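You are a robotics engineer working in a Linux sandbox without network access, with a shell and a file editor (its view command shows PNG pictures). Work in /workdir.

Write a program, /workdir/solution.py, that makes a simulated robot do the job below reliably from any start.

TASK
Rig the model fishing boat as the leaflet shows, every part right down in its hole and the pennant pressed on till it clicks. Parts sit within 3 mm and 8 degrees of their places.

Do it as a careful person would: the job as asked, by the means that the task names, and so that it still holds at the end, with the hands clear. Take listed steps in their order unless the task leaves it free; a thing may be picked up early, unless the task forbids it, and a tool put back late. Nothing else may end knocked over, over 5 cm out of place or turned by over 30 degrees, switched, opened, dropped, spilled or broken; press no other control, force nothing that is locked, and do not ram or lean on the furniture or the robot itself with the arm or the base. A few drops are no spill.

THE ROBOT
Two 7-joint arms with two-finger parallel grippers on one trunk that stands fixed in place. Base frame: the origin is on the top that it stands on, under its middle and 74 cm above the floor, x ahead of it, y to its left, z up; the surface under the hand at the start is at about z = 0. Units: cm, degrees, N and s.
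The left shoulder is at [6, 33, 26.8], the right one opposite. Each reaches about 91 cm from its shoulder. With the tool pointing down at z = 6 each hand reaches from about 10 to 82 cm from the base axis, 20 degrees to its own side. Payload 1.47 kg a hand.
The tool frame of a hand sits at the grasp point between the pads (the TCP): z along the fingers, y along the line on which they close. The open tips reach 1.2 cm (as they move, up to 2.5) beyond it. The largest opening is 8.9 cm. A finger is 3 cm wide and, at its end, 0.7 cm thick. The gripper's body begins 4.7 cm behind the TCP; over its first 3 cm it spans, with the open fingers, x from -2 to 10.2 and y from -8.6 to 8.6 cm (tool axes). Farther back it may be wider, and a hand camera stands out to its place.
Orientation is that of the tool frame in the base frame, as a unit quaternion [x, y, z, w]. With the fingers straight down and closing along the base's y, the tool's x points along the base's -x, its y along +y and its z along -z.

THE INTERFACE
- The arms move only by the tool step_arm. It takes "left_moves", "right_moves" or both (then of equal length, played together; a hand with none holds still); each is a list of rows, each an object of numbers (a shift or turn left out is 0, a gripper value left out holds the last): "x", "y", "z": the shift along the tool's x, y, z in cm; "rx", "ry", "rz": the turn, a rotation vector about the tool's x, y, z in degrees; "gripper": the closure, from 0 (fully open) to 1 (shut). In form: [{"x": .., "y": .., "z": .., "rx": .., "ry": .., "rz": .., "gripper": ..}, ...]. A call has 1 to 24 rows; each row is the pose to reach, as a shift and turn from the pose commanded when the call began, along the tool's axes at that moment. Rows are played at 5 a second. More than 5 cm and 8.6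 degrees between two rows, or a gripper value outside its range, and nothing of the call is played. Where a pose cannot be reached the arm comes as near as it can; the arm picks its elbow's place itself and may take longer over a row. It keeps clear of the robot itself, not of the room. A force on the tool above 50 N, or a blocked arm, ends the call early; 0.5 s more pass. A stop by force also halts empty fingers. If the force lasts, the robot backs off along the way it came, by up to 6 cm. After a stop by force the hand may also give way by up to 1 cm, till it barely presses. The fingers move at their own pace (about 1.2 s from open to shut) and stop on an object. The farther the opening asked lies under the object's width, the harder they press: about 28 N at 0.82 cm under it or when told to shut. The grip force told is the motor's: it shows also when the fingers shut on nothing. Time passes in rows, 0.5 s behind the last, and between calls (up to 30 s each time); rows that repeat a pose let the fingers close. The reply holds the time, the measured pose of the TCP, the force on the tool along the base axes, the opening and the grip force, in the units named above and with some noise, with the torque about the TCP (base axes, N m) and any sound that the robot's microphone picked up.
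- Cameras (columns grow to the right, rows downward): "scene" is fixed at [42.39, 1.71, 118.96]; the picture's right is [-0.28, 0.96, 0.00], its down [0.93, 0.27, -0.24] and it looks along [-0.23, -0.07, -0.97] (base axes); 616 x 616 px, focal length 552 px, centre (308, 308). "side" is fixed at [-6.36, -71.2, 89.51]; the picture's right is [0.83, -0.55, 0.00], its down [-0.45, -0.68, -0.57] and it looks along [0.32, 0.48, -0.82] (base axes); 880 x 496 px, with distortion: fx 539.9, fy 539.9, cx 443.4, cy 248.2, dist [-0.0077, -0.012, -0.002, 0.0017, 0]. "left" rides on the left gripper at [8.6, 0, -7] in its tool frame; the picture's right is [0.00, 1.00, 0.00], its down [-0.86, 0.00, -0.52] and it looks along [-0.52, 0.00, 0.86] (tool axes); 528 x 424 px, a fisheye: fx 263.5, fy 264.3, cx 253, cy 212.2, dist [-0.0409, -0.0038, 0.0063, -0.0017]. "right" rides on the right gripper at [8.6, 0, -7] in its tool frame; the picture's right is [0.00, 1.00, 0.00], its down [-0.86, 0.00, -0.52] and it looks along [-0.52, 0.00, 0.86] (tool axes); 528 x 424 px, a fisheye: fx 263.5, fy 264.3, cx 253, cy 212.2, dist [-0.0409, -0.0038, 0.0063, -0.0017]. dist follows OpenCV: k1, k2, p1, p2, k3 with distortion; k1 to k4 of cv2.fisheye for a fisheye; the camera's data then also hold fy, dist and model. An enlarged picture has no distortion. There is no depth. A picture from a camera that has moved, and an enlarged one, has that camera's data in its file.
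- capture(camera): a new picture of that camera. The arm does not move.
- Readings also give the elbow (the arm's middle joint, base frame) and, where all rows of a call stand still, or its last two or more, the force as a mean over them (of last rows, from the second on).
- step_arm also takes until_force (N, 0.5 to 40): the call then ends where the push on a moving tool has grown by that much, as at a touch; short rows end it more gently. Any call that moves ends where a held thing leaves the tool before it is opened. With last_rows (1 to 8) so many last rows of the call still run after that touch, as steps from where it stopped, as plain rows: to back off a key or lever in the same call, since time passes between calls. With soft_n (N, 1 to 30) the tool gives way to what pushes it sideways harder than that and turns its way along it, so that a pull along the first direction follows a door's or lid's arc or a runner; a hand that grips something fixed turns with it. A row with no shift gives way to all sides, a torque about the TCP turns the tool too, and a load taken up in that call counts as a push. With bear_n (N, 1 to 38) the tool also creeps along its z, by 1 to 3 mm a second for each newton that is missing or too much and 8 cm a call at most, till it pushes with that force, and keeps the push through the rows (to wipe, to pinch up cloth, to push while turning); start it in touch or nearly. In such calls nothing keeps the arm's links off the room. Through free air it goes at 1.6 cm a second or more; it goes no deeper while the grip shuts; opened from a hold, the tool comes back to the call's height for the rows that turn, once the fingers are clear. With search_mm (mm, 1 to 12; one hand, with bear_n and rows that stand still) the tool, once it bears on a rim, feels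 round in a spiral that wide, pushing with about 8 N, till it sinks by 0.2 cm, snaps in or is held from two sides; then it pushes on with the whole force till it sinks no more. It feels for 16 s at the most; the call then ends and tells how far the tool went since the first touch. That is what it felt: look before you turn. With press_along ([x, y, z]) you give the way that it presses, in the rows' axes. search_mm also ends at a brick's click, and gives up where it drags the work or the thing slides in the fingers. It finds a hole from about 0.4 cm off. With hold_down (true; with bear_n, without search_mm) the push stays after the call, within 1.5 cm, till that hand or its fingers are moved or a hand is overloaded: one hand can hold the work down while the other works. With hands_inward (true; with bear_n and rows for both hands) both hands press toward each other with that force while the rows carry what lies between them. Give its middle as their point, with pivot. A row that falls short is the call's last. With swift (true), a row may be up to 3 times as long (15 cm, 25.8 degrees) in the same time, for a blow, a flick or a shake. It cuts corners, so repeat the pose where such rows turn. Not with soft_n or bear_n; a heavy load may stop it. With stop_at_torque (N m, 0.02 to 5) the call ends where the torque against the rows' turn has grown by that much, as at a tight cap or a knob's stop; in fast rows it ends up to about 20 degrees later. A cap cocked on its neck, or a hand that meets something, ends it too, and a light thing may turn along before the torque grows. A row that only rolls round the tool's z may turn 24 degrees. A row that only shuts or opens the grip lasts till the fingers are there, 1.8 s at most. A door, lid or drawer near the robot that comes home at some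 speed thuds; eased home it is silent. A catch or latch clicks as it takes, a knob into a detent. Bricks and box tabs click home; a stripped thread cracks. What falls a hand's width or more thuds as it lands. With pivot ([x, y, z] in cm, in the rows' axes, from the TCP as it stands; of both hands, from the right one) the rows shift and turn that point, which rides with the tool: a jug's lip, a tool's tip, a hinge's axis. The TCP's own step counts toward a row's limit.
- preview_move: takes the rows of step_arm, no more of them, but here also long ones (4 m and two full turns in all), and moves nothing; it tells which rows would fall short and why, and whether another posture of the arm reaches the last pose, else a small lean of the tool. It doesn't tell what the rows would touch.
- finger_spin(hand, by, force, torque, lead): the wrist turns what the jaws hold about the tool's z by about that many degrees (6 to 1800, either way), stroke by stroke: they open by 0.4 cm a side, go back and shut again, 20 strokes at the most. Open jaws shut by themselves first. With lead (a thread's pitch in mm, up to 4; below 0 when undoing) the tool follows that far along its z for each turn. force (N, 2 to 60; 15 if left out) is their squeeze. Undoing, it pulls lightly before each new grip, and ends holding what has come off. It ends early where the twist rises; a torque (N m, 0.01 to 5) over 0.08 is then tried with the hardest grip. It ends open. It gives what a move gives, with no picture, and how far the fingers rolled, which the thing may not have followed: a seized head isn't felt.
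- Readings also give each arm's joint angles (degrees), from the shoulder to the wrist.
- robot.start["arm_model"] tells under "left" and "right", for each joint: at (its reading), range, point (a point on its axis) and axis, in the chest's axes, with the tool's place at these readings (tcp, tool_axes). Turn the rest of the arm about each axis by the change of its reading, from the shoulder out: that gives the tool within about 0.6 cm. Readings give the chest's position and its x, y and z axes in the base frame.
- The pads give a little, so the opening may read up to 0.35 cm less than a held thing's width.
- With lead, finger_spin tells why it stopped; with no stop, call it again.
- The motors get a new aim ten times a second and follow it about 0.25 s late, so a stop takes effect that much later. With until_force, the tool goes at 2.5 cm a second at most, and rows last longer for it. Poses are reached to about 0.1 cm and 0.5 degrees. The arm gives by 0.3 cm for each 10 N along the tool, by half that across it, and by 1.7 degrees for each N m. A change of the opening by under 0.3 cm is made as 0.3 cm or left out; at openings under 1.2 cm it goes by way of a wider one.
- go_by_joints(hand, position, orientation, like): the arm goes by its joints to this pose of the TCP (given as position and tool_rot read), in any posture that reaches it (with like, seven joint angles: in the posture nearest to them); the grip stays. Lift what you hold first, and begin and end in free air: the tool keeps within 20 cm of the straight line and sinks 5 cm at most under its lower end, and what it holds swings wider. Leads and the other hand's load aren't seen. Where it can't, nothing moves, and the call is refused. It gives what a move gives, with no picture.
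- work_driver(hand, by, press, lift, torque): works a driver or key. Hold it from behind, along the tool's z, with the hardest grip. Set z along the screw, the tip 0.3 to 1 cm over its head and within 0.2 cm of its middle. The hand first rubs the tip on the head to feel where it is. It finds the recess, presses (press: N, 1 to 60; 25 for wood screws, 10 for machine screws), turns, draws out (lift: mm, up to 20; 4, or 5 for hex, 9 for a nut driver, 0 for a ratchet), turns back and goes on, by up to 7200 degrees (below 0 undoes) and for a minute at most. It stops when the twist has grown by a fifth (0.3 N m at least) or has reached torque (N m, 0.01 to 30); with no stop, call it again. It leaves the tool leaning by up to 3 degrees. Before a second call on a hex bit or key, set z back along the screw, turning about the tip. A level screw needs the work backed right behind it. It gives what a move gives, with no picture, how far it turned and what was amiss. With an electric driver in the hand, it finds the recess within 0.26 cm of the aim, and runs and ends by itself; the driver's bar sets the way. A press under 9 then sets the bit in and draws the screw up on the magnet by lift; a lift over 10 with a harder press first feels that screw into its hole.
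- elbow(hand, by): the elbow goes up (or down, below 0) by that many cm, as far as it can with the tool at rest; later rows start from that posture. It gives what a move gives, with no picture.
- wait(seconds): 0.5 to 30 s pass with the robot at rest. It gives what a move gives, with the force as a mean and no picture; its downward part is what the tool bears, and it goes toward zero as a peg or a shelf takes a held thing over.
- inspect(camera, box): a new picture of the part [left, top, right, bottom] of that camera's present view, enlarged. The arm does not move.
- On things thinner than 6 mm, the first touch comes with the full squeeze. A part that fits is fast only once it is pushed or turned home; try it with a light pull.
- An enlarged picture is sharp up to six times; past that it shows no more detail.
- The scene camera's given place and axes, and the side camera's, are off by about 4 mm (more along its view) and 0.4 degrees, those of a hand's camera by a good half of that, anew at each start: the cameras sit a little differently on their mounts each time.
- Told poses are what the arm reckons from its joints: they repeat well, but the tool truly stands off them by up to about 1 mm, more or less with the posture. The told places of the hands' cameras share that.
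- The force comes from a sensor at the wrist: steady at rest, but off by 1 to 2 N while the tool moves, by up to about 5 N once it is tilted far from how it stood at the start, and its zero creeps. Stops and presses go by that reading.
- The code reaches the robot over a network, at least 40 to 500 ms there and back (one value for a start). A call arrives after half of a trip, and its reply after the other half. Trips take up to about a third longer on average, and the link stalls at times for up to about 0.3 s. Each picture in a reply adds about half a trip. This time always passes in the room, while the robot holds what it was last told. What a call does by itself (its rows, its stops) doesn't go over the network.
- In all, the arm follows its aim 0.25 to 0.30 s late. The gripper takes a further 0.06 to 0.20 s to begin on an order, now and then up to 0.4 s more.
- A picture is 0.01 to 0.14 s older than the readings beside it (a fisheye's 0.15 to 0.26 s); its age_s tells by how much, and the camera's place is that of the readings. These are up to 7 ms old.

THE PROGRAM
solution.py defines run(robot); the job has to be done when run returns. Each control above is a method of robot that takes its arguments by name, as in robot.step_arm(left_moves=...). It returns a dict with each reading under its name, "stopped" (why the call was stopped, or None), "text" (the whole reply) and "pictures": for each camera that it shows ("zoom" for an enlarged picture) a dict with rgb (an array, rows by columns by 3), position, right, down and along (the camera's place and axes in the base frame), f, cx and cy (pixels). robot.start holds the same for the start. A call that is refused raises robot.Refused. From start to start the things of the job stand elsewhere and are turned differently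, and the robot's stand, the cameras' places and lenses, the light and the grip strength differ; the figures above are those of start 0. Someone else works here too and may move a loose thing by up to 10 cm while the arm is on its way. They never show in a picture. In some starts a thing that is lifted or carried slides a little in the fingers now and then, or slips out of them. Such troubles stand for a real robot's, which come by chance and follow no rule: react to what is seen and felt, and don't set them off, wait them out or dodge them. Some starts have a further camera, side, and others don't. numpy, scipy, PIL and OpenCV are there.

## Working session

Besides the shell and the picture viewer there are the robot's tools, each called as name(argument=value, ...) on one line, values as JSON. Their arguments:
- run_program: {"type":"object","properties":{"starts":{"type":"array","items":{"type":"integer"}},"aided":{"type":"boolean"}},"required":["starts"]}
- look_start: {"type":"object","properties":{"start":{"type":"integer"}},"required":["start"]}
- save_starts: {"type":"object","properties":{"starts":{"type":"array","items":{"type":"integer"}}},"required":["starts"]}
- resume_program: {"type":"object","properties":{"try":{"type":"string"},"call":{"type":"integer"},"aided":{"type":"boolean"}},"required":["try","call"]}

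Start 0 reads:
clock: 0.0
left_position: [31.81, -4.02, 38.82]
left_tool_rot: [0.0, 1.0, 0.0, 0.0]
left_wrist_force: [0.0, 0.0, 0.0]
left_ft_torque: [0.0, 0.0, 0.0]
left_grip_width: 8.87
left_gripper_force: 0.0
left_joint angles: [35.9, -4.4, 18.1, 95.3, 1.4, 88.9, -126.0]
left_elbow: [7.2, 30.1, 56.44]
right_position: [37.53, -37.51, 37.22]
right_tool_rot: [0.001, 1.0, 0.001, 0.0]
right_wrist_force: [0.0, 0.0, 0.0]
right_ft_torque: [0.0, 0.0, 0.0]
right_grip_width: 8.87
right_gripper_force: 0.1
right_joint angles: [-54.1, -37.1, 30.3, 120.3, 17.8, 92.8, 151.9]
right_elbow: [-0.1, -19.99, 52.88]
chest position: [0.01, -0.01, 26.79]
chest axes: [[1.0, 0.0, 0.0], [0.0, 1.0, 0.0], [0.0, 0.0, 1.0]]
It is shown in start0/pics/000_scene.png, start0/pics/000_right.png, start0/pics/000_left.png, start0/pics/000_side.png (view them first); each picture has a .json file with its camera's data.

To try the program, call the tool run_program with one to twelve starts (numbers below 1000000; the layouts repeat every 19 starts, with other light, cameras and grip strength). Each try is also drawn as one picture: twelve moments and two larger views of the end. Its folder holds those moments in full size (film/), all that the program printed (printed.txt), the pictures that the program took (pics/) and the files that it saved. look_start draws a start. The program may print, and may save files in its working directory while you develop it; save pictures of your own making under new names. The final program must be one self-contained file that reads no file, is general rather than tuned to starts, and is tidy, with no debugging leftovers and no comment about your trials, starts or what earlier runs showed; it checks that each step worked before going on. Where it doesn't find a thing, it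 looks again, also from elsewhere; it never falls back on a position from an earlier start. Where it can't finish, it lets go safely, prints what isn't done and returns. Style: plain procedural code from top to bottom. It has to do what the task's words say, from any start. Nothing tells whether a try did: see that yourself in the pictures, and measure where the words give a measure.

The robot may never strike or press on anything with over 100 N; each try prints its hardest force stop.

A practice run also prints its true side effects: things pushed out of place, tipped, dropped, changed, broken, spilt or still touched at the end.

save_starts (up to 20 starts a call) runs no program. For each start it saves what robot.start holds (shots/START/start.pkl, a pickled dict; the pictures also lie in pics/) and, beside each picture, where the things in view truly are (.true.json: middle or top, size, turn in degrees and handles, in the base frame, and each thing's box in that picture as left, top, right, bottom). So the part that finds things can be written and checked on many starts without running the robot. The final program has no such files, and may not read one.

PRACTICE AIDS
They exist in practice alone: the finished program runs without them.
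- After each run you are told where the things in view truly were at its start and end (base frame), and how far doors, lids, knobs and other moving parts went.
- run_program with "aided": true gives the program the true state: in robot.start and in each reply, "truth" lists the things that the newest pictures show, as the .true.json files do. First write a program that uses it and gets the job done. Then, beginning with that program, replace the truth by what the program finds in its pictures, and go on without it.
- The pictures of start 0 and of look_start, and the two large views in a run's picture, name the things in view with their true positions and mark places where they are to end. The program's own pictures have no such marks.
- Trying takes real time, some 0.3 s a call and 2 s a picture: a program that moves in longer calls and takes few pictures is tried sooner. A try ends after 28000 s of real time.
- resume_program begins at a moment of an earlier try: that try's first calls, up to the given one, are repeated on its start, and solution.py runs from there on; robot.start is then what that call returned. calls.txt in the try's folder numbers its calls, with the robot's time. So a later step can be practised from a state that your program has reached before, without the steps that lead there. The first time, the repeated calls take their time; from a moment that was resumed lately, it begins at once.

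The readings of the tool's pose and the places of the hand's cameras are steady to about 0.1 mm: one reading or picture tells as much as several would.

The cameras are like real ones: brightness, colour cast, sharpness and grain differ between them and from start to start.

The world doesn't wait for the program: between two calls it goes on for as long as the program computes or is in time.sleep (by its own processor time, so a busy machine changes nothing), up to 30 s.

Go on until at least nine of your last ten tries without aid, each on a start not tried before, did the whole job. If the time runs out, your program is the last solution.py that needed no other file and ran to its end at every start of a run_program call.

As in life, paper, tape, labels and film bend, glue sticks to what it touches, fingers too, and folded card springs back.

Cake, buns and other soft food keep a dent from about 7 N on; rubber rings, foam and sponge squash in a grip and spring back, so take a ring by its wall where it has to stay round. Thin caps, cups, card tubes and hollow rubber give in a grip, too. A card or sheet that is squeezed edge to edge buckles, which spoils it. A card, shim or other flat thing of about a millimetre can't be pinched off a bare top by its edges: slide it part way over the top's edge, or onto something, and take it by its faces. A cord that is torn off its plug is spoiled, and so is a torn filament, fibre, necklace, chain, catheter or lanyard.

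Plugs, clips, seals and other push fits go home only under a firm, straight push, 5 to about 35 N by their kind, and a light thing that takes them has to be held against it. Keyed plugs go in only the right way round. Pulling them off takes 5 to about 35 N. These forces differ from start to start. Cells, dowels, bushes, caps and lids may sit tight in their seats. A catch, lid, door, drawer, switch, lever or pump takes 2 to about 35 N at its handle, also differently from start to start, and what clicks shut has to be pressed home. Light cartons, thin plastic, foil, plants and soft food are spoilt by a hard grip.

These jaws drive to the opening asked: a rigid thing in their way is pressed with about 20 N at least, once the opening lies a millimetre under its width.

```bash
cd /workdir; ls -laR . | head -50; cat start0/pics/*.json
```

```text
.:
total 16
drwxr-xr-x  4 agent agent 4096 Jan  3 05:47 .
drwxr-xr-x 22 root  root  4096 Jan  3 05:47 ..
drwxr-xr-x  2 agent agent 4096 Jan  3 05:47 pics
drwxr-xr-x  3 agent agent 4096 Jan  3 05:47 start0

./pics:
total 8
drwxr-xr-x 2 agent agent 4096 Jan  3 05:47 .
drwxr-xr-x 4 agent agent 4096 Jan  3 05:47 ..

./start0:
total 12
drwxr-xr-x 3 agent agent 4096 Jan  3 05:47 .
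drwxr-xr-x 4 agent agent 4096 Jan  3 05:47 ..
drwxr-xr-x 2 agent agent 4096 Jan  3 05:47 pics

./start0/pics:
total 1792
drwxr-xr-x 2 agent agent   4096 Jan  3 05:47 .
drwxr-xr-x 3 agent agent   4096 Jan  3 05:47 ..
-rw-r--r-- 1 agent agent    266 Jan  1  1970 000_left.json
-rw-r--r-- 1 agent agent 321230 Jan  1  1970 000_left.png
-rw-r--r-- 1 agent agent    271 Jan  1  1970 000_right.json
-rw-r--r-- 1 agent agent 368751 Jan  1  1970 000_right.png
-rw-r--r-- 1 agent agent    195 Jan  1  1970 000_scene.json
-rw-r--r-- 1 agent agent 578516 Jan  1  1970 000_scene.png
-rw-r--r-- 1 agent agent    272 Jan  1  1970 000_side.json
-rw-r--r-- 1 agent agent 530772 Jan  1  1970 000_side.png
{"position": [23.21, -4.08, 45.88], "right": [-0.001, 1.0, 0.0], "down": [0.8558, 0.0009, 0.5173], "along": [0.5173, 0.0005, -0.8558], "f": 263.5, "cx": 253.0, "cy": 212.2, "fy": 264.3, "dist": [-0.0409, -0.0038, 0.0063, -0.0017], "model": "fisheye", "age_s": 0.173}{"position": [28.89, -37.58, 44.19], "right": [0.0012, 1.0, 0.0012], "down": [0.8561, -0.0017, 0.5168], "along": [0.5168, 0.0005, -0.8561], "f": 263.5, "cx": 253.0, "cy": 212.2, "fy": 264.3, "dist": [-0.0409, -0.0038, 0.0063, -0.0017], "model": "fisheye", "age_s": 0.212}{"position": [42.39, 1.71, 118.96], "right": [-0.2812, 0.9597, 0.0], "down": [0.9306, 0.2727, -0.2441], "along": [-0.2342, -0.0686, -0.9698], "f": 551.8, "cx": 308.0, "cy": 308.0, "age_s": 0.096}{"position": [-6.36, -71.2, 89.51], "right": [0.8328, -0.5535, 0.0], "down": [-0.4546, -0.684, -0.5705], "along": [0.3158, 0.4751, -0.8213], "f": 539.9, "cx": 443.4, "cy": 248.2, "fy": 539.9, "dist": [-0.0077, -0.012, -0.002, 0.0017, 0], "model": "radial", "age_s": 0.079}
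```

View /workdir/start0/pics/000_scene.png

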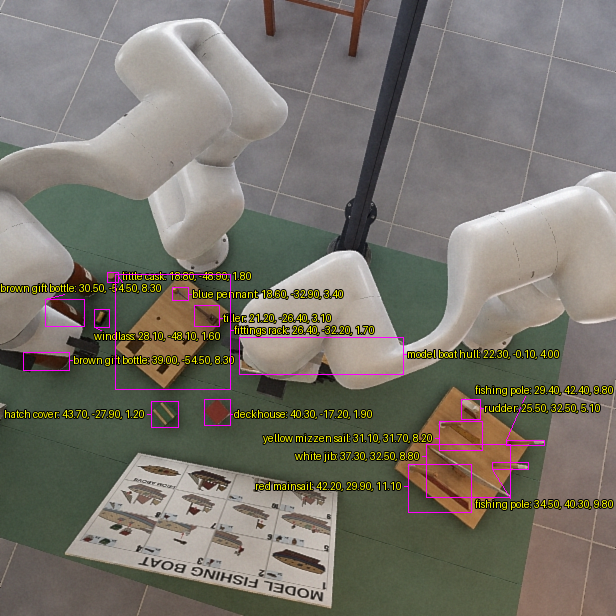

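View /workdir/start0/pics/000_right.png

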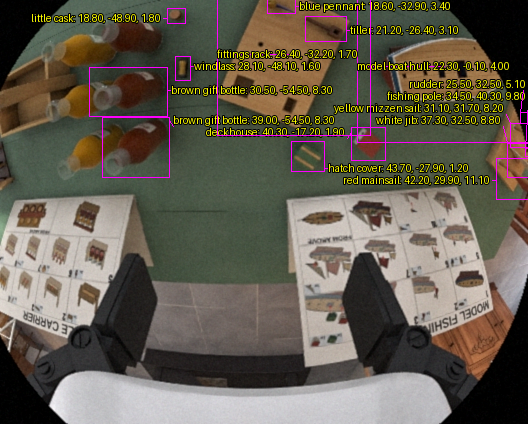

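View /workdir/start0/pics/000_left.png

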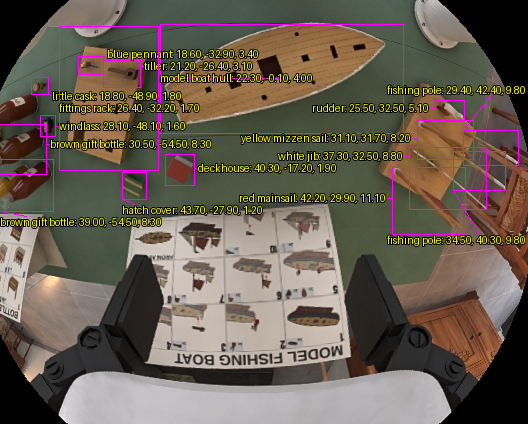

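View /workdir/start0/pics/000_side.png

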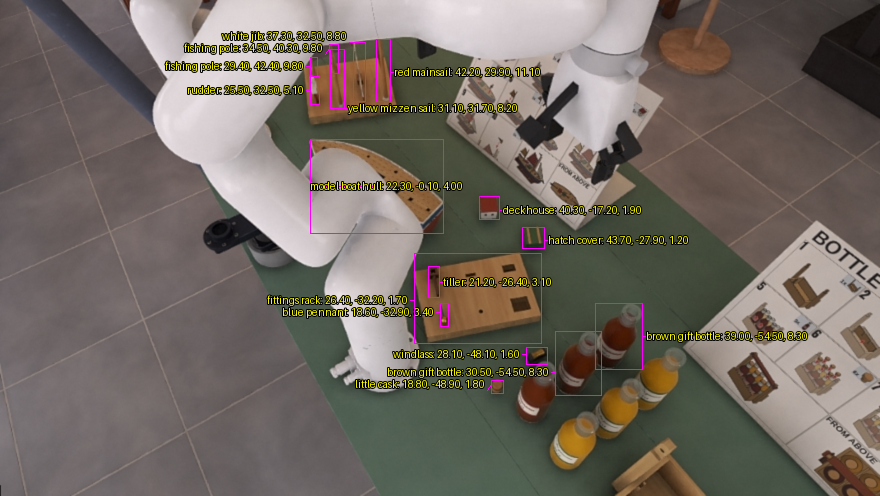

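save_starts(starts=[0,1,2,3,4,5,6,7,8,9,10,11,12,13,14,15,16,17,18,19])

```text
shots/0: start.pkl, pics/000_scene.true.json, pics/000_right.true.json, pics/000_left.true.json, pics/000_side.true.json
shots/1: start.pkl, pics/000_scene.true.json, pics/000_right.true.json, pics/000_left.true.json, pics/000_side.true.json
shots/2: start.pkl, pics/000_scene.true.json, pics/000_right.true.json, pics/000_left.true.json, pics/000_side.true.json
shots/3: start.pkl, pics/000_scene.true.json, pics/000_right.true.json, pics/000_left.true.json, pics/000_side.true.json
shots/4: start.pkl, pics/000_scene.true.json, pics/000_right.true.json, pics/000_left.true.json, pics/000_side.true.json
shots/5: start.pkl, pics/000_scene.true.json, pics/000_right.true.json, pics/000_left.true.json, pics/000_side.true.json
shots/6: start.pkl, pics/000_scene.true.json, pics/000_right.true.json, pics/000_left.true.json, pics/000_side.true.json
shots/7: start.pkl, pics/000_scene.true.json, pics/000_right.true.json, pics/000_left.true.json, pics/000_side.true.json
shots/8: start.pkl, pics/000_scene.true.json, pics/000_right.true.json, pics/000_left.true.json, pics/000_side.true.json
shots/9: start.pkl, pics/000_scene.true.json, pics/000_right.true.json, pics/000_left.true.json, pics/000_side.true.json
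shots/10: start.pkl, pics/000_scene.true.json, pics/000_right.true.json, pics/000_left.true.json, pics/000_side.true.json
shots/11: start.pkl, pics/000_scene.true.json, pics/000_right.true.json, pics/000_left.true.json, pics/000_side.true.json
shots/12: start.pkl, pics/000_scene.true.json, pics/000_right.true.json, pics/000_left.true.json, pics/000_side.true.json
shots/13: start.pkl, pics/000_scene.true.json, pics/000_right.true.json, pics/000_left.true.json, pics/000_side.true.json
shots/14: start.pkl, pics/000_scene.true.json, pics/000_right.true.json, pics/000_left.true.json, pics/000_side.true.json
shots/15: start.pkl, pics/000_scene.true.json, pics/000_right.true.json, pics/000_left.true.json, pics/000_side.true.json
shots/16: start.pkl, pics/000_scene.true.json, pics/000_right.true.json, pics/000_left.true.json, pics/000_side.true.json
shots/17: start.pkl, pics/000_scene.true.json, pics/000_right.true.json, pics/000_left.true.json, pics/000_side.true.json
shots/18: start.pkl, pics/000_scene.true.json, pics/000_right.true.json, pics/000_left.true.json, pics/000_side.true.json
shots/19: start.pkl, pics/000_scene.true.json, pics/000_right.true.json, pics/000_left.true.json, pics/000_side.true.json
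```

```bash
cd /workdir; nproc; free -g; python3 -V; pip list 2>/dev/null | head -80
```

```text
2
               total        used        free      shared  buff/cache   available
Mem:               3           0           3           0           0           3
Swap:              0           0           0
Python 3.13.15
```

```bash
cd /workdir; cat > tr.py <<'E'
import json,glob,pickle
def things(s):
    out={}
    for f in sorted(glob.glob(f'shots/{s}/pics/*.true.json')):
        d=json.load(open(f))
        for t in d['things']:
            out[(t['name'],tuple(t['centre']))]=t
    return [out[k] for k in sorted(out)]
if __name__=='__main__':
  for s in range(20):
    st=pickle.load(open(f'shots/{s}/start.pkl','rb'))
    print('==',s,st['left_position'],st['right_position'],st['chest position'],st['pictures']['scene']['position'],st['pictures']['scene']['f'],list(st['pictures']))
    for t in things(s):
        if s<3 or t['name'] in('model boat hull',): print('  ',t['name'],t['centre'],t['size'],t['yaw'],t['tilt'],t['foot_top_z'],{k:v for k,v in t.items() if k not in('name','centre','size','yaw','tilt','foot_top_z','box')})
    print('    ',sorted(set(t['name'] for t in things(s))))
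E
python3 tr.py
```

```text
== 0 [31.81, -4.02, 38.82] [37.53, -37.51, 37.22] [0.01, -0.01, 26.79] [ 42.39   1.71 118.96] 551.8 ['scene', 'right', 'left', 'side']
   blue pennant [18.6, -32.9, 3.4] [4.2, 1.3, 1.9] -112.0 0 [2.4, 4.3] {}
   brown gift bottle [30.5, -54.5, 8.3] [5.2, 5.2, 16.5] -88.0 0 [0.0, 16.5] {}
   brown gift bottle [39.0, -54.5, 8.3] [5.2, 5.2, 16.5] -76.0 0 [0.0, 16.5] {}
   deckhouse [40.3, -17.2, 1.9] [3.6, 4.0, 3.8] -31.0 0 [0.0, 3.8] {}
   fishing pole [29.4, 42.4, 9.8] [1.1, 1.1, 18.3] -112.0 0 [0.6, 18.9] {}
   fishing pole [34.5, 40.3, 9.8] [1.1, 1.1, 18.3] -112.0 0 [0.6, 18.9] {}
   fittings rack [26.4, -32.2, 1.7] [14.0, 21.0, 3.3] -112.0 0 [0.0, 3.3] {}
   hatch cover [43.7, -27.9, 1.2] [3.6, 4.0, 2.4] -31.0 0 [0.0, 2.4] {}
   little cask [18.8, -48.9, 1.8] [1.9, 1.9, 3.6] 31.0 0 [0.0, 3.6] {}
   model boat hull [22.3, -0.1, 4.0] [33.0, 11.0, 8.0] 110.0 0 [0.0, 8.0] {}
   red mainsail [42.2, 29.9, 11.1] [13.4, 1.7, 21.3] -112.0 2 [0.2, 21.9] {}
   rudder [25.5, 32.5, 5.1] [5.2, 1.2, 9.3] -112.0 0 [0.4, 9.7] {}
   tiller [21.2, -26.4, 3.1] [5.9, 1.8, 1.3] -112.0 0 [2.4, 3.7] {}
   white jib [37.3, 32.5, 8.8] [14.4, 1.4, 16.3] -112.0 0 [0.6, 16.9] {}
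   windlass [28.1, -48.1, 1.6] [1.4, 3.6, 3.1] 83.0 0 [0.0, 3.1] {}
   yellow mizzen sail [31.1, 31.7, 8.2] [8.6, 1.5, 15.3] -112.0 2 [0.4, 15.9] {}
     ['blue pennant', 'brown gift bottle', 'deckhouse', 'fishing pole', 'fittings rack', 'hatch cover', 'little cask', 'model boat hull', 'red mainsail', 'rudder', 'tiller', 'white jib', 'windlass', 'yellow mizzen sail']
== 1 [6.92, 73.03, 29.42] [39.07, 2.66, 37.13] [0.01, -0.01, 26.81] [  7.21  24.15 117.17] 522.8 ['scene', 'right', 'left', 'side']
   blue pennant [30.7, -4.7, 3.4] [4.2, 1.3, 1.9] -88.0 0 [2.4, 4.3] {}
   deckhouse [43.7, 9.5, 1.7] [3.6, 4.0, 3.8] 140.0 85 [-0.3, 3.6] {}
   fishing pole [21.4, 67.4, 9.8] [1.1, 1.1, 18.3] -126.0 0 [0.6, 18.9] {}
   fishing pole [25.9, 64.1, 9.8] [1.1, 1.1, 18.3] -126.0 0 [0.6, 18.9] {}
   fittings rack [37.6, -1.0, 1.7] [14.0, 21.0, 3.3] -88.0 0 [0.0, 3.3] {}
   hatch cover [39.9, 12.3, 1.2] [3.6, 4.0, 2.4] 12.0 0 [0.0, 2.4] {}
   leaflet [63.6, 22.2, 13.3] [42.0, 19.3, 26.5] -91.0 0 [0.0, 26.5] {}
   little cask [18.1, -15.6, 1.8] [1.9, 1.9, 3.6] -63.0 0 [0.0, 3.6] {}
   model boat hull [29.8, 26.9, 4.0] [33.0, 11.0, 8.0] 16.0 0 [0.0, 8.0] {}
   red mainsail [30.8, 52.1, 11.1] [13.4, 1.7, 21.3] -126.0 2 [0.2, 21.9] {}
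   rudder [15.2, 58.8, 5.1] [5.2, 1.2, 9.3] -126.0 0 [0.4, 9.7] {}
   sail rack [24.4, 57.8, 1.2] [19.0, 21.0, 2.4] -126.0 0 [0.0, 2.4] {}
   tiller [30.5, 2.3, 3.1] [5.9, 1.8, 1.3] -88.0 0 [2.4, 3.7] {}
   white jib [26.7, 55.9, 8.8] [14.4, 1.4, 16.3] -126.0 0 [0.6, 16.9] {}
   windlass [45.5, -12.2, 1.6] [1.4, 3.6, 3.1] 41.0 0 [0.0, 3.1] {}
   yellow mizzen sail [20.5, 56.6, 8.2] [8.6, 1.5, 15.3] -126.0 2 [0.4, 15.9] {}
     ['blue pennant', 'deckhouse', 'fishing pole', 'fittings rack', 'hatch cover', 'leaflet', 'little cask', 'model boat hull', 'red mainsail', 'rudder', 'sail rack', 'tiller', 'white jib', 'windlass', 'yellow mizzen sail']
== 2 [38.88, -5.15, 32.6] [36.51, -38.77, 31.09] [0.01, -0.01, 26.8] [-20.95 -35.77 137.85] 718.2 ['scene', 'right', 'left', 'side']
   blue pennant [24.6, -54.5, 3.4] [4.2, 1.3, 1.9] -83.0 0 [2.4, 4.3] {}
   brown gift bottle [39.0, -64.5, 8.3] [5.2, 5.2, 16.5] -76.0 0 [0.0, 16.5] {}
   deckhouse [30.3, -36.2, 1.9] [3.6, 4.0, 3.8] -170.0 0 [0.0, 3.8] {}
   fishing pole [18.9, 28.6, 9.8] [1.1, 1.1, 18.3] -87.0 0 [0.6, 18.9] {}
   fishing pole [24.4, 28.9, 9.8] [1.1, 1.1, 18.3] -87.0 0 [0.6, 18.9] {}
   fittings rack [31.1, -50.1, 1.7] [14.0, 21.0, 3.3] -83.0 0 [0.0, 3.3] {}
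   hatch cover [42.9, -29.3, 1.2] [3.6, 4.0, 2.4] -129.0 0 [0.0, 2.4] {}
   leaflet [63.1, -11.7, 13.3] [42.0, 19.3, 26.5] -90.0 0 [0.0, 26.5] {}
   little cask [46.9, -53.0, 1.8] [1.9, 1.9, 3.6] -158.0 0 [0.0, 3.6] {}
   model boat hull [23.7, -11.1, 4.0] [33.0, 11.0, 8.0] 117.0 0 [0.0, 8.0] {}
   red mainsail [35.7, 22.7, 11.1] [13.4, 1.7, 21.3] -87.0 2 [0.2, 21.9] {}
   rudder [19.5, 18.1, 5.1] [5.2, 1.2, 9.3] -87.0 0 [0.4, 9.7] {}
   tiller [23.7, -47.5, 3.1] [5.9, 1.8, 1.3] -83.0 0 [2.4, 3.7] {}
   white jib [30.2, 23.0, 8.8] [14.4, 1.4, 16.3] -87.0 0 [0.6, 16.9] {}
   windlass [28.8, -58.5, 1.6] [1.4, 3.6, 3.1] -75.0 0 [0.0, 3.1] {}
   yellow mizzen sail [24.9, 19.6, 8.2] [8.6, 1.5, 15.3] -87.0 2 [0.4, 15.9] {}
     ['blue pennant', 'brown gift bottle', 'deckhouse', 'fishing pole', 'fittings rack', 'hatch cover', 'leaflet', 'little cask', 'model boat hull', 'red mainsail', 'rudder', 'tiller', 'white jib', 'windlass', 'yellow mizzen sail']
== 3 [44.84, 11.76, 27.9] [40.39, -22.62, 27.76] [-0.02, -0.0, 26.83] [ -6.75 -18.62 107.45] 664.8 ['scene', 'right', 'left', 'side']
   model boat hull [16.4, 2.5, 4.0] [33.0, 11.0, 8.0] -74.0 0 [0.0, 8.0] {}
     ['blue pennant', 'brown gift bottle', 'deckhouse', 'fishing pole', 'fittings rack', 'hatch cover', 'leaflet', 'little cask', 'model boat hull', 'red mainsail', 'rudder', 'tiller', 'white jib', 'windlass', 'yellow mizzen sail']
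== 4 [39.06, 2.94, 29.56] [45.75, -44.53, 34.29] [0.01, -0.0, 26.79] [ 35.55   3.53 117.45] 560.0 ['scene', 'right', 'left', 'side']
   model boat hull [31.3, 1.4, 4.0] [33.0, 11.0, 8.0] 95.0 0 [0.0, 8.0] {}
     ['blue pennant', 'brown gift bottle', 'deckhouse', 'fishing pole', 'hatch cover', 'leaflet', 'little cask', 'model boat hull', 'red mainsail', 'rudder', 'tiller', 'white jib', 'windlass', 'yellow gift bottle', 'yellow mizzen sail']
== 5 [44.64, 11.99, 28.88] [34.99, -17.6, 32.62] [0.0, 0.0, 26.8] [-9.55  1.14 78.87] 287.5 ['scene', 'right', 'left', 'side']
   model boat hull [30.7, 4.2, 4.0] [33.0, 11.0, 8.0] 121.0 0 [0.0, 8.0] {}
     ['blue pennant', 'brown gift bottle', 'deckhouse', 'fishing pole', 'fittings rack', 'hatch cover', 'leaflet', 'little cask', 'model boat hull', 'red mainsail', 'rudder', 'tiller', 'white jib', 'windlass', 'yellow mizzen sail']
== 6 [6.85, 73.04, 28.93] [31.6, 5.17, 37.48] [-0.0, 0.0, 26.8] [ 43.32  57.16 113.92] 554.2 ['scene', 'right', 'left', 'side']
   model boat hull [22.7, 54.0, 4.0] [33.0, 11.0, 8.0] -159.0 0 [0.0, 8.0] {}
     ['blue pennant', 'brown gift bottle', 'deckhouse', 'fishing pole', 'hatch cover', 'little cask', 'model boat hull', 'red mainsail', 'rudder', 'sail rack', 'tiller', 'white jib', 'windlass', 'yellow mizzen sail']
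== 7 [40.3, 22.76, 33.08] [44.35, -13.19, 28.32] [-0.0, -0.01, 26.81] [-10.33   2.33 142.66] 806.4 ['scene', 'right', 'left', 'side']
   model boat hull [23.9, 11.1, 4.0] [33.0, 11.0, 8.0] -147.0 0 [0.0, 8.0] {}
     ['blue pennant', 'brown gift bottle', 'deckhouse', 'fishing pole', 'fittings rack', 'hatch cover', 'leaflet', 'little cask', 'model boat hull', 'red mainsail', 'rudder', 'tiller', 'white jib', 'windlass', 'yellow mizzen sail']
== 8 [38.55, 25.66, 36.34] [46.28, -0.89, 35.56] [0.01, 0.01, 26.8] [ -7.09   8.74 103.65] 627.4 ['scene', 'right', 'left', 'side']
   model boat hull [18.3, 13.9, 4.0] [33.0, 11.0, 8.0] 2.0 0 [0.0, 8.0] {}
     ['blue pennant', 'brown gift bottle', 'deckhouse', 'fishing pole', 'fittings rack', 'hatch cover', 'leaflet', 'little cask', 'model boat hull', 'red mainsail', 'rudder', 'tiller', 'white jib', 'windlass', 'yellow mizzen sail']
== 9 [37.71, 10.58, 30.24] [41.16, -21.17, 32.35] [0.0, -0.01, 26.8] [ 19.34  23.46 113.3 ] 601.2 ['scene', 'right', 'left', 'side']
   model boat hull [26.6, 10.7, 4.0] [33.0, 11.0, 8.0] 111.0 0 [0.0, 8.0] {}
     ['blue pennant', 'brown gift bottle', 'deckhouse', 'fishing pole', 'fittings rack', 'hatch cover', 'leaflet', 'little cask', 'model boat hull', 'red mainsail', 'rudder', 'tiller', 'white jib', 'windlass', 'yellow mizzen sail']
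== 10 [35.82, 37.27, 34.56] [38.91, 4.62, 33.69] [0.0, 0.02, 26.79] [ -2.     7.14 103.45] 686.2 ['scene', 'right', 'left', 'side']
   model boat hull [18.5, 19.2, 4.0] [33.0, 11.0, 8.0] 173.0 0 [0.0, 8.0] {}
     ['blue pennant', 'brown gift bottle', 'deckhouse', 'fishing pole', 'fittings rack', 'hatch cover', 'little cask', 'model boat hull', 'red mainsail', 'rudder', 'tiller', 'white jib', 'windlass', 'yellow mizzen sail']
== 11 [37.92, 9.73, 31.95] [41.31, -27.23, 34.76] [-0.01, 0.01, 26.81] [ 54.46   7.62 111.34] 507.6 ['scene', 'right', 'left', 'side']
   model boat hull [35.4, 3.7, 4.0] [33.0, 11.0, 8.0] -61.0 0 [0.0, 8.0] {}
     ['blue pennant', 'brown gift bottle', 'deckhouse', 'fishing pole', 'fittings rack', 'hatch cover', 'little cask', 'model boat hull', 'red mainsail', 'rudder', 'tiller', 'white jib', 'windlass', 'yellow mizzen sail']
== 12 [36.31, 14.66, 33.95] [37.87, -9.86, 31.55] [-0.0, -0.01, 26.82] [-9.32  1.76 79.24] 262.7 ['scene', 'right', 'left', 'side']
   model boat hull [28.4, 10.3, 4.0] [33.0, 11.0, 8.0] -87.0 0 [0.0, 8.0] {}
     ['blue pennant', 'brown gift bottle', 'deckhouse', 'fishing pole', 'fittings rack', 'hatch cover', 'leaflet', 'little cask', 'model boat hull', 'red mainsail', 'rudder', 'tiller', 'white jib', 'windlass', 'yellow mizzen sail']
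== 13 [6.88, 73.04, 36.64] [46.17, 1.22, 33.48] [-0.02, 0.01, 26.79] [  8.46  59.01 109.04] 792.0 ['scene', 'right', 'left', 'side']
   model boat hull [22.8, 21.1, 4.0] [33.0, 11.0, 8.0] -179.0 0 [0.0, 8.0] {}
     ['blue pennant', 'brown gift bottle', 'deckhouse', 'fishing pole', 'fittings rack', 'hatch cover', 'little cask', 'model boat hull', 'red mainsail', 'rudder', 'tiller', 'white jib', 'windlass', 'yellow mizzen sail']
== 14 [37.64, 10.75, 34.7] [34.47, -18.55, 36.7] [-0.0, -0.0, 26.8] [-11.86   2.91 109.24] 531.2 ['scene', 'right', 'left', 'side']
   model boat hull [34.6, 12.4, 4.0] [33.0, 11.0, 8.0] 97.0 0 [0.0, 8.0] {}
     ['blue pennant', 'brown gift bottle', 'deckhouse', 'fishing pole', 'fittings rack', 'hatch cover', 'leaflet', 'little cask', 'model boat hull', 'red mainsail', 'rudder', 'tiller', 'white jib', 'windlass', 'yellow mizzen sail']
== 15 [46.56, 43.84, 31.27] [46.3, 0.2, 32.72] [0.0, 0.0, 26.79] [  7.5   -1.38 107.45] 615.6 ['scene', 'right', 'left', 'side']
   model boat hull [22.9, 19.7, 4.0] [33.0, 11.0, 8.0] -97.0 0 [0.0, 8.0] {}
     ['blue pennant', 'brown gift bottle', 'deckhouse', 'fishing pole', 'hatch cover', 'leaflet', 'little cask', 'model boat hull', 'red mainsail', 'rudder', 'sail rack', 'tiller', 'white jib', 'windlass', 'yellow mizzen sail']
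== 16 [37.81, 10.23, 37.11] [33.41, -20.45, 36.21] [-0.0, 0.01, 26.81] [  8.82  40.39 151.05] 840.0 ['scene', 'right', 'left', 'side']
   model boat hull [30.7, 5.6, 4.0] [33.0, 11.0, 8.0] 85.0 0 [0.0, 8.0] {}
     ['blue pennant', 'brown gift bottle', 'deckhouse', 'fishing pole', 'fittings rack', 'hatch cover', 'little cask', 'model boat hull', 'red mainsail', 'rudder', 'tiller', 'white jib', 'windlass', 'yellow mizzen sail']
== 17 [42.57, 18.11, 29.85] [38.1, -9.05, 30.67] [-0.01, 0.01, 26.79] [-12.75  18.31 105.66] 588.6 ['scene', 'right', 'left', 'side']
   model boat hull [18.2, 13.6, 4.0] [33.0, 11.0, 8.0] 172.0 0 [0.0, 8.0] {}
     ['blue pennant', 'brown gift bottle', 'deckhouse', 'fishing pole', 'fittings rack', 'hatch cover', 'leaflet', 'little cask', 'model boat hull', 'red mainsail', 'rudder', 'tiller', 'white jib', 'windlass', 'yellow mizzen sail']
== 18 [42.99, 17.06, 28.54] [35.47, -16.54, 32.66] [0.0, -0.02, 26.79] [ -7.28  -9.73 114.8 ] 647.2 ['scene', 'right', 'left', 'side']
   model boat hull [27.7, 8.8, 4.0] [33.0, 11.0, 8.0] -81.0 0 [0.0, 8.0] {}
     ['blue pennant', 'brown gift bottle', 'deckhouse', 'fishing pole', 'fittings rack', 'hatch cover', 'leaflet', 'little cask', 'model boat hull', 'red mainsail', 'rudder', 'tiller', 'white jib', 'windlass', 'yellow mizzen sail']
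== 19 [39.06, -2.47, 37.45] [35.33, -48.52, 38.24] [0.01, 0.0, 26.8] [ 62.91 -25.99 148.15] 658.8 ['scene', 'right', 'left', 'side']
   model boat hull [22.3, -0.1, 4.0] [33.0, 11.0, 8.0] 110.0 0 [0.0, 8.0] {}
     ['blue pennant', 'brown gift bottle', 'deckhouse', 'fishing pole', 'hatch cover', 'little cask', 'model boat hull', 'red mainsail', 'rudder', 'tiller', 'white jib', 'windlass', 'yellow mizzen sail']
```

```bash
cd /workdir; mkdir -p v; python3 -c "
from PIL import Image
for n,r in enumerate([range(0,6),range(6,12),range(12,19)]):
    W=Image.new('RGB',(616*(4 if n==2 else 3),616*2))
    c=4 if n==2 else 3
    for i,s in enumerate(r):
        W.paste(Image.open(f'shots/{s}/pics/000_scene.png').resize((616,616)),(616*(i%c),616*(i//c)))
    W.save(f'v/sc{n}.png')
"
```

```text
(no output)
```

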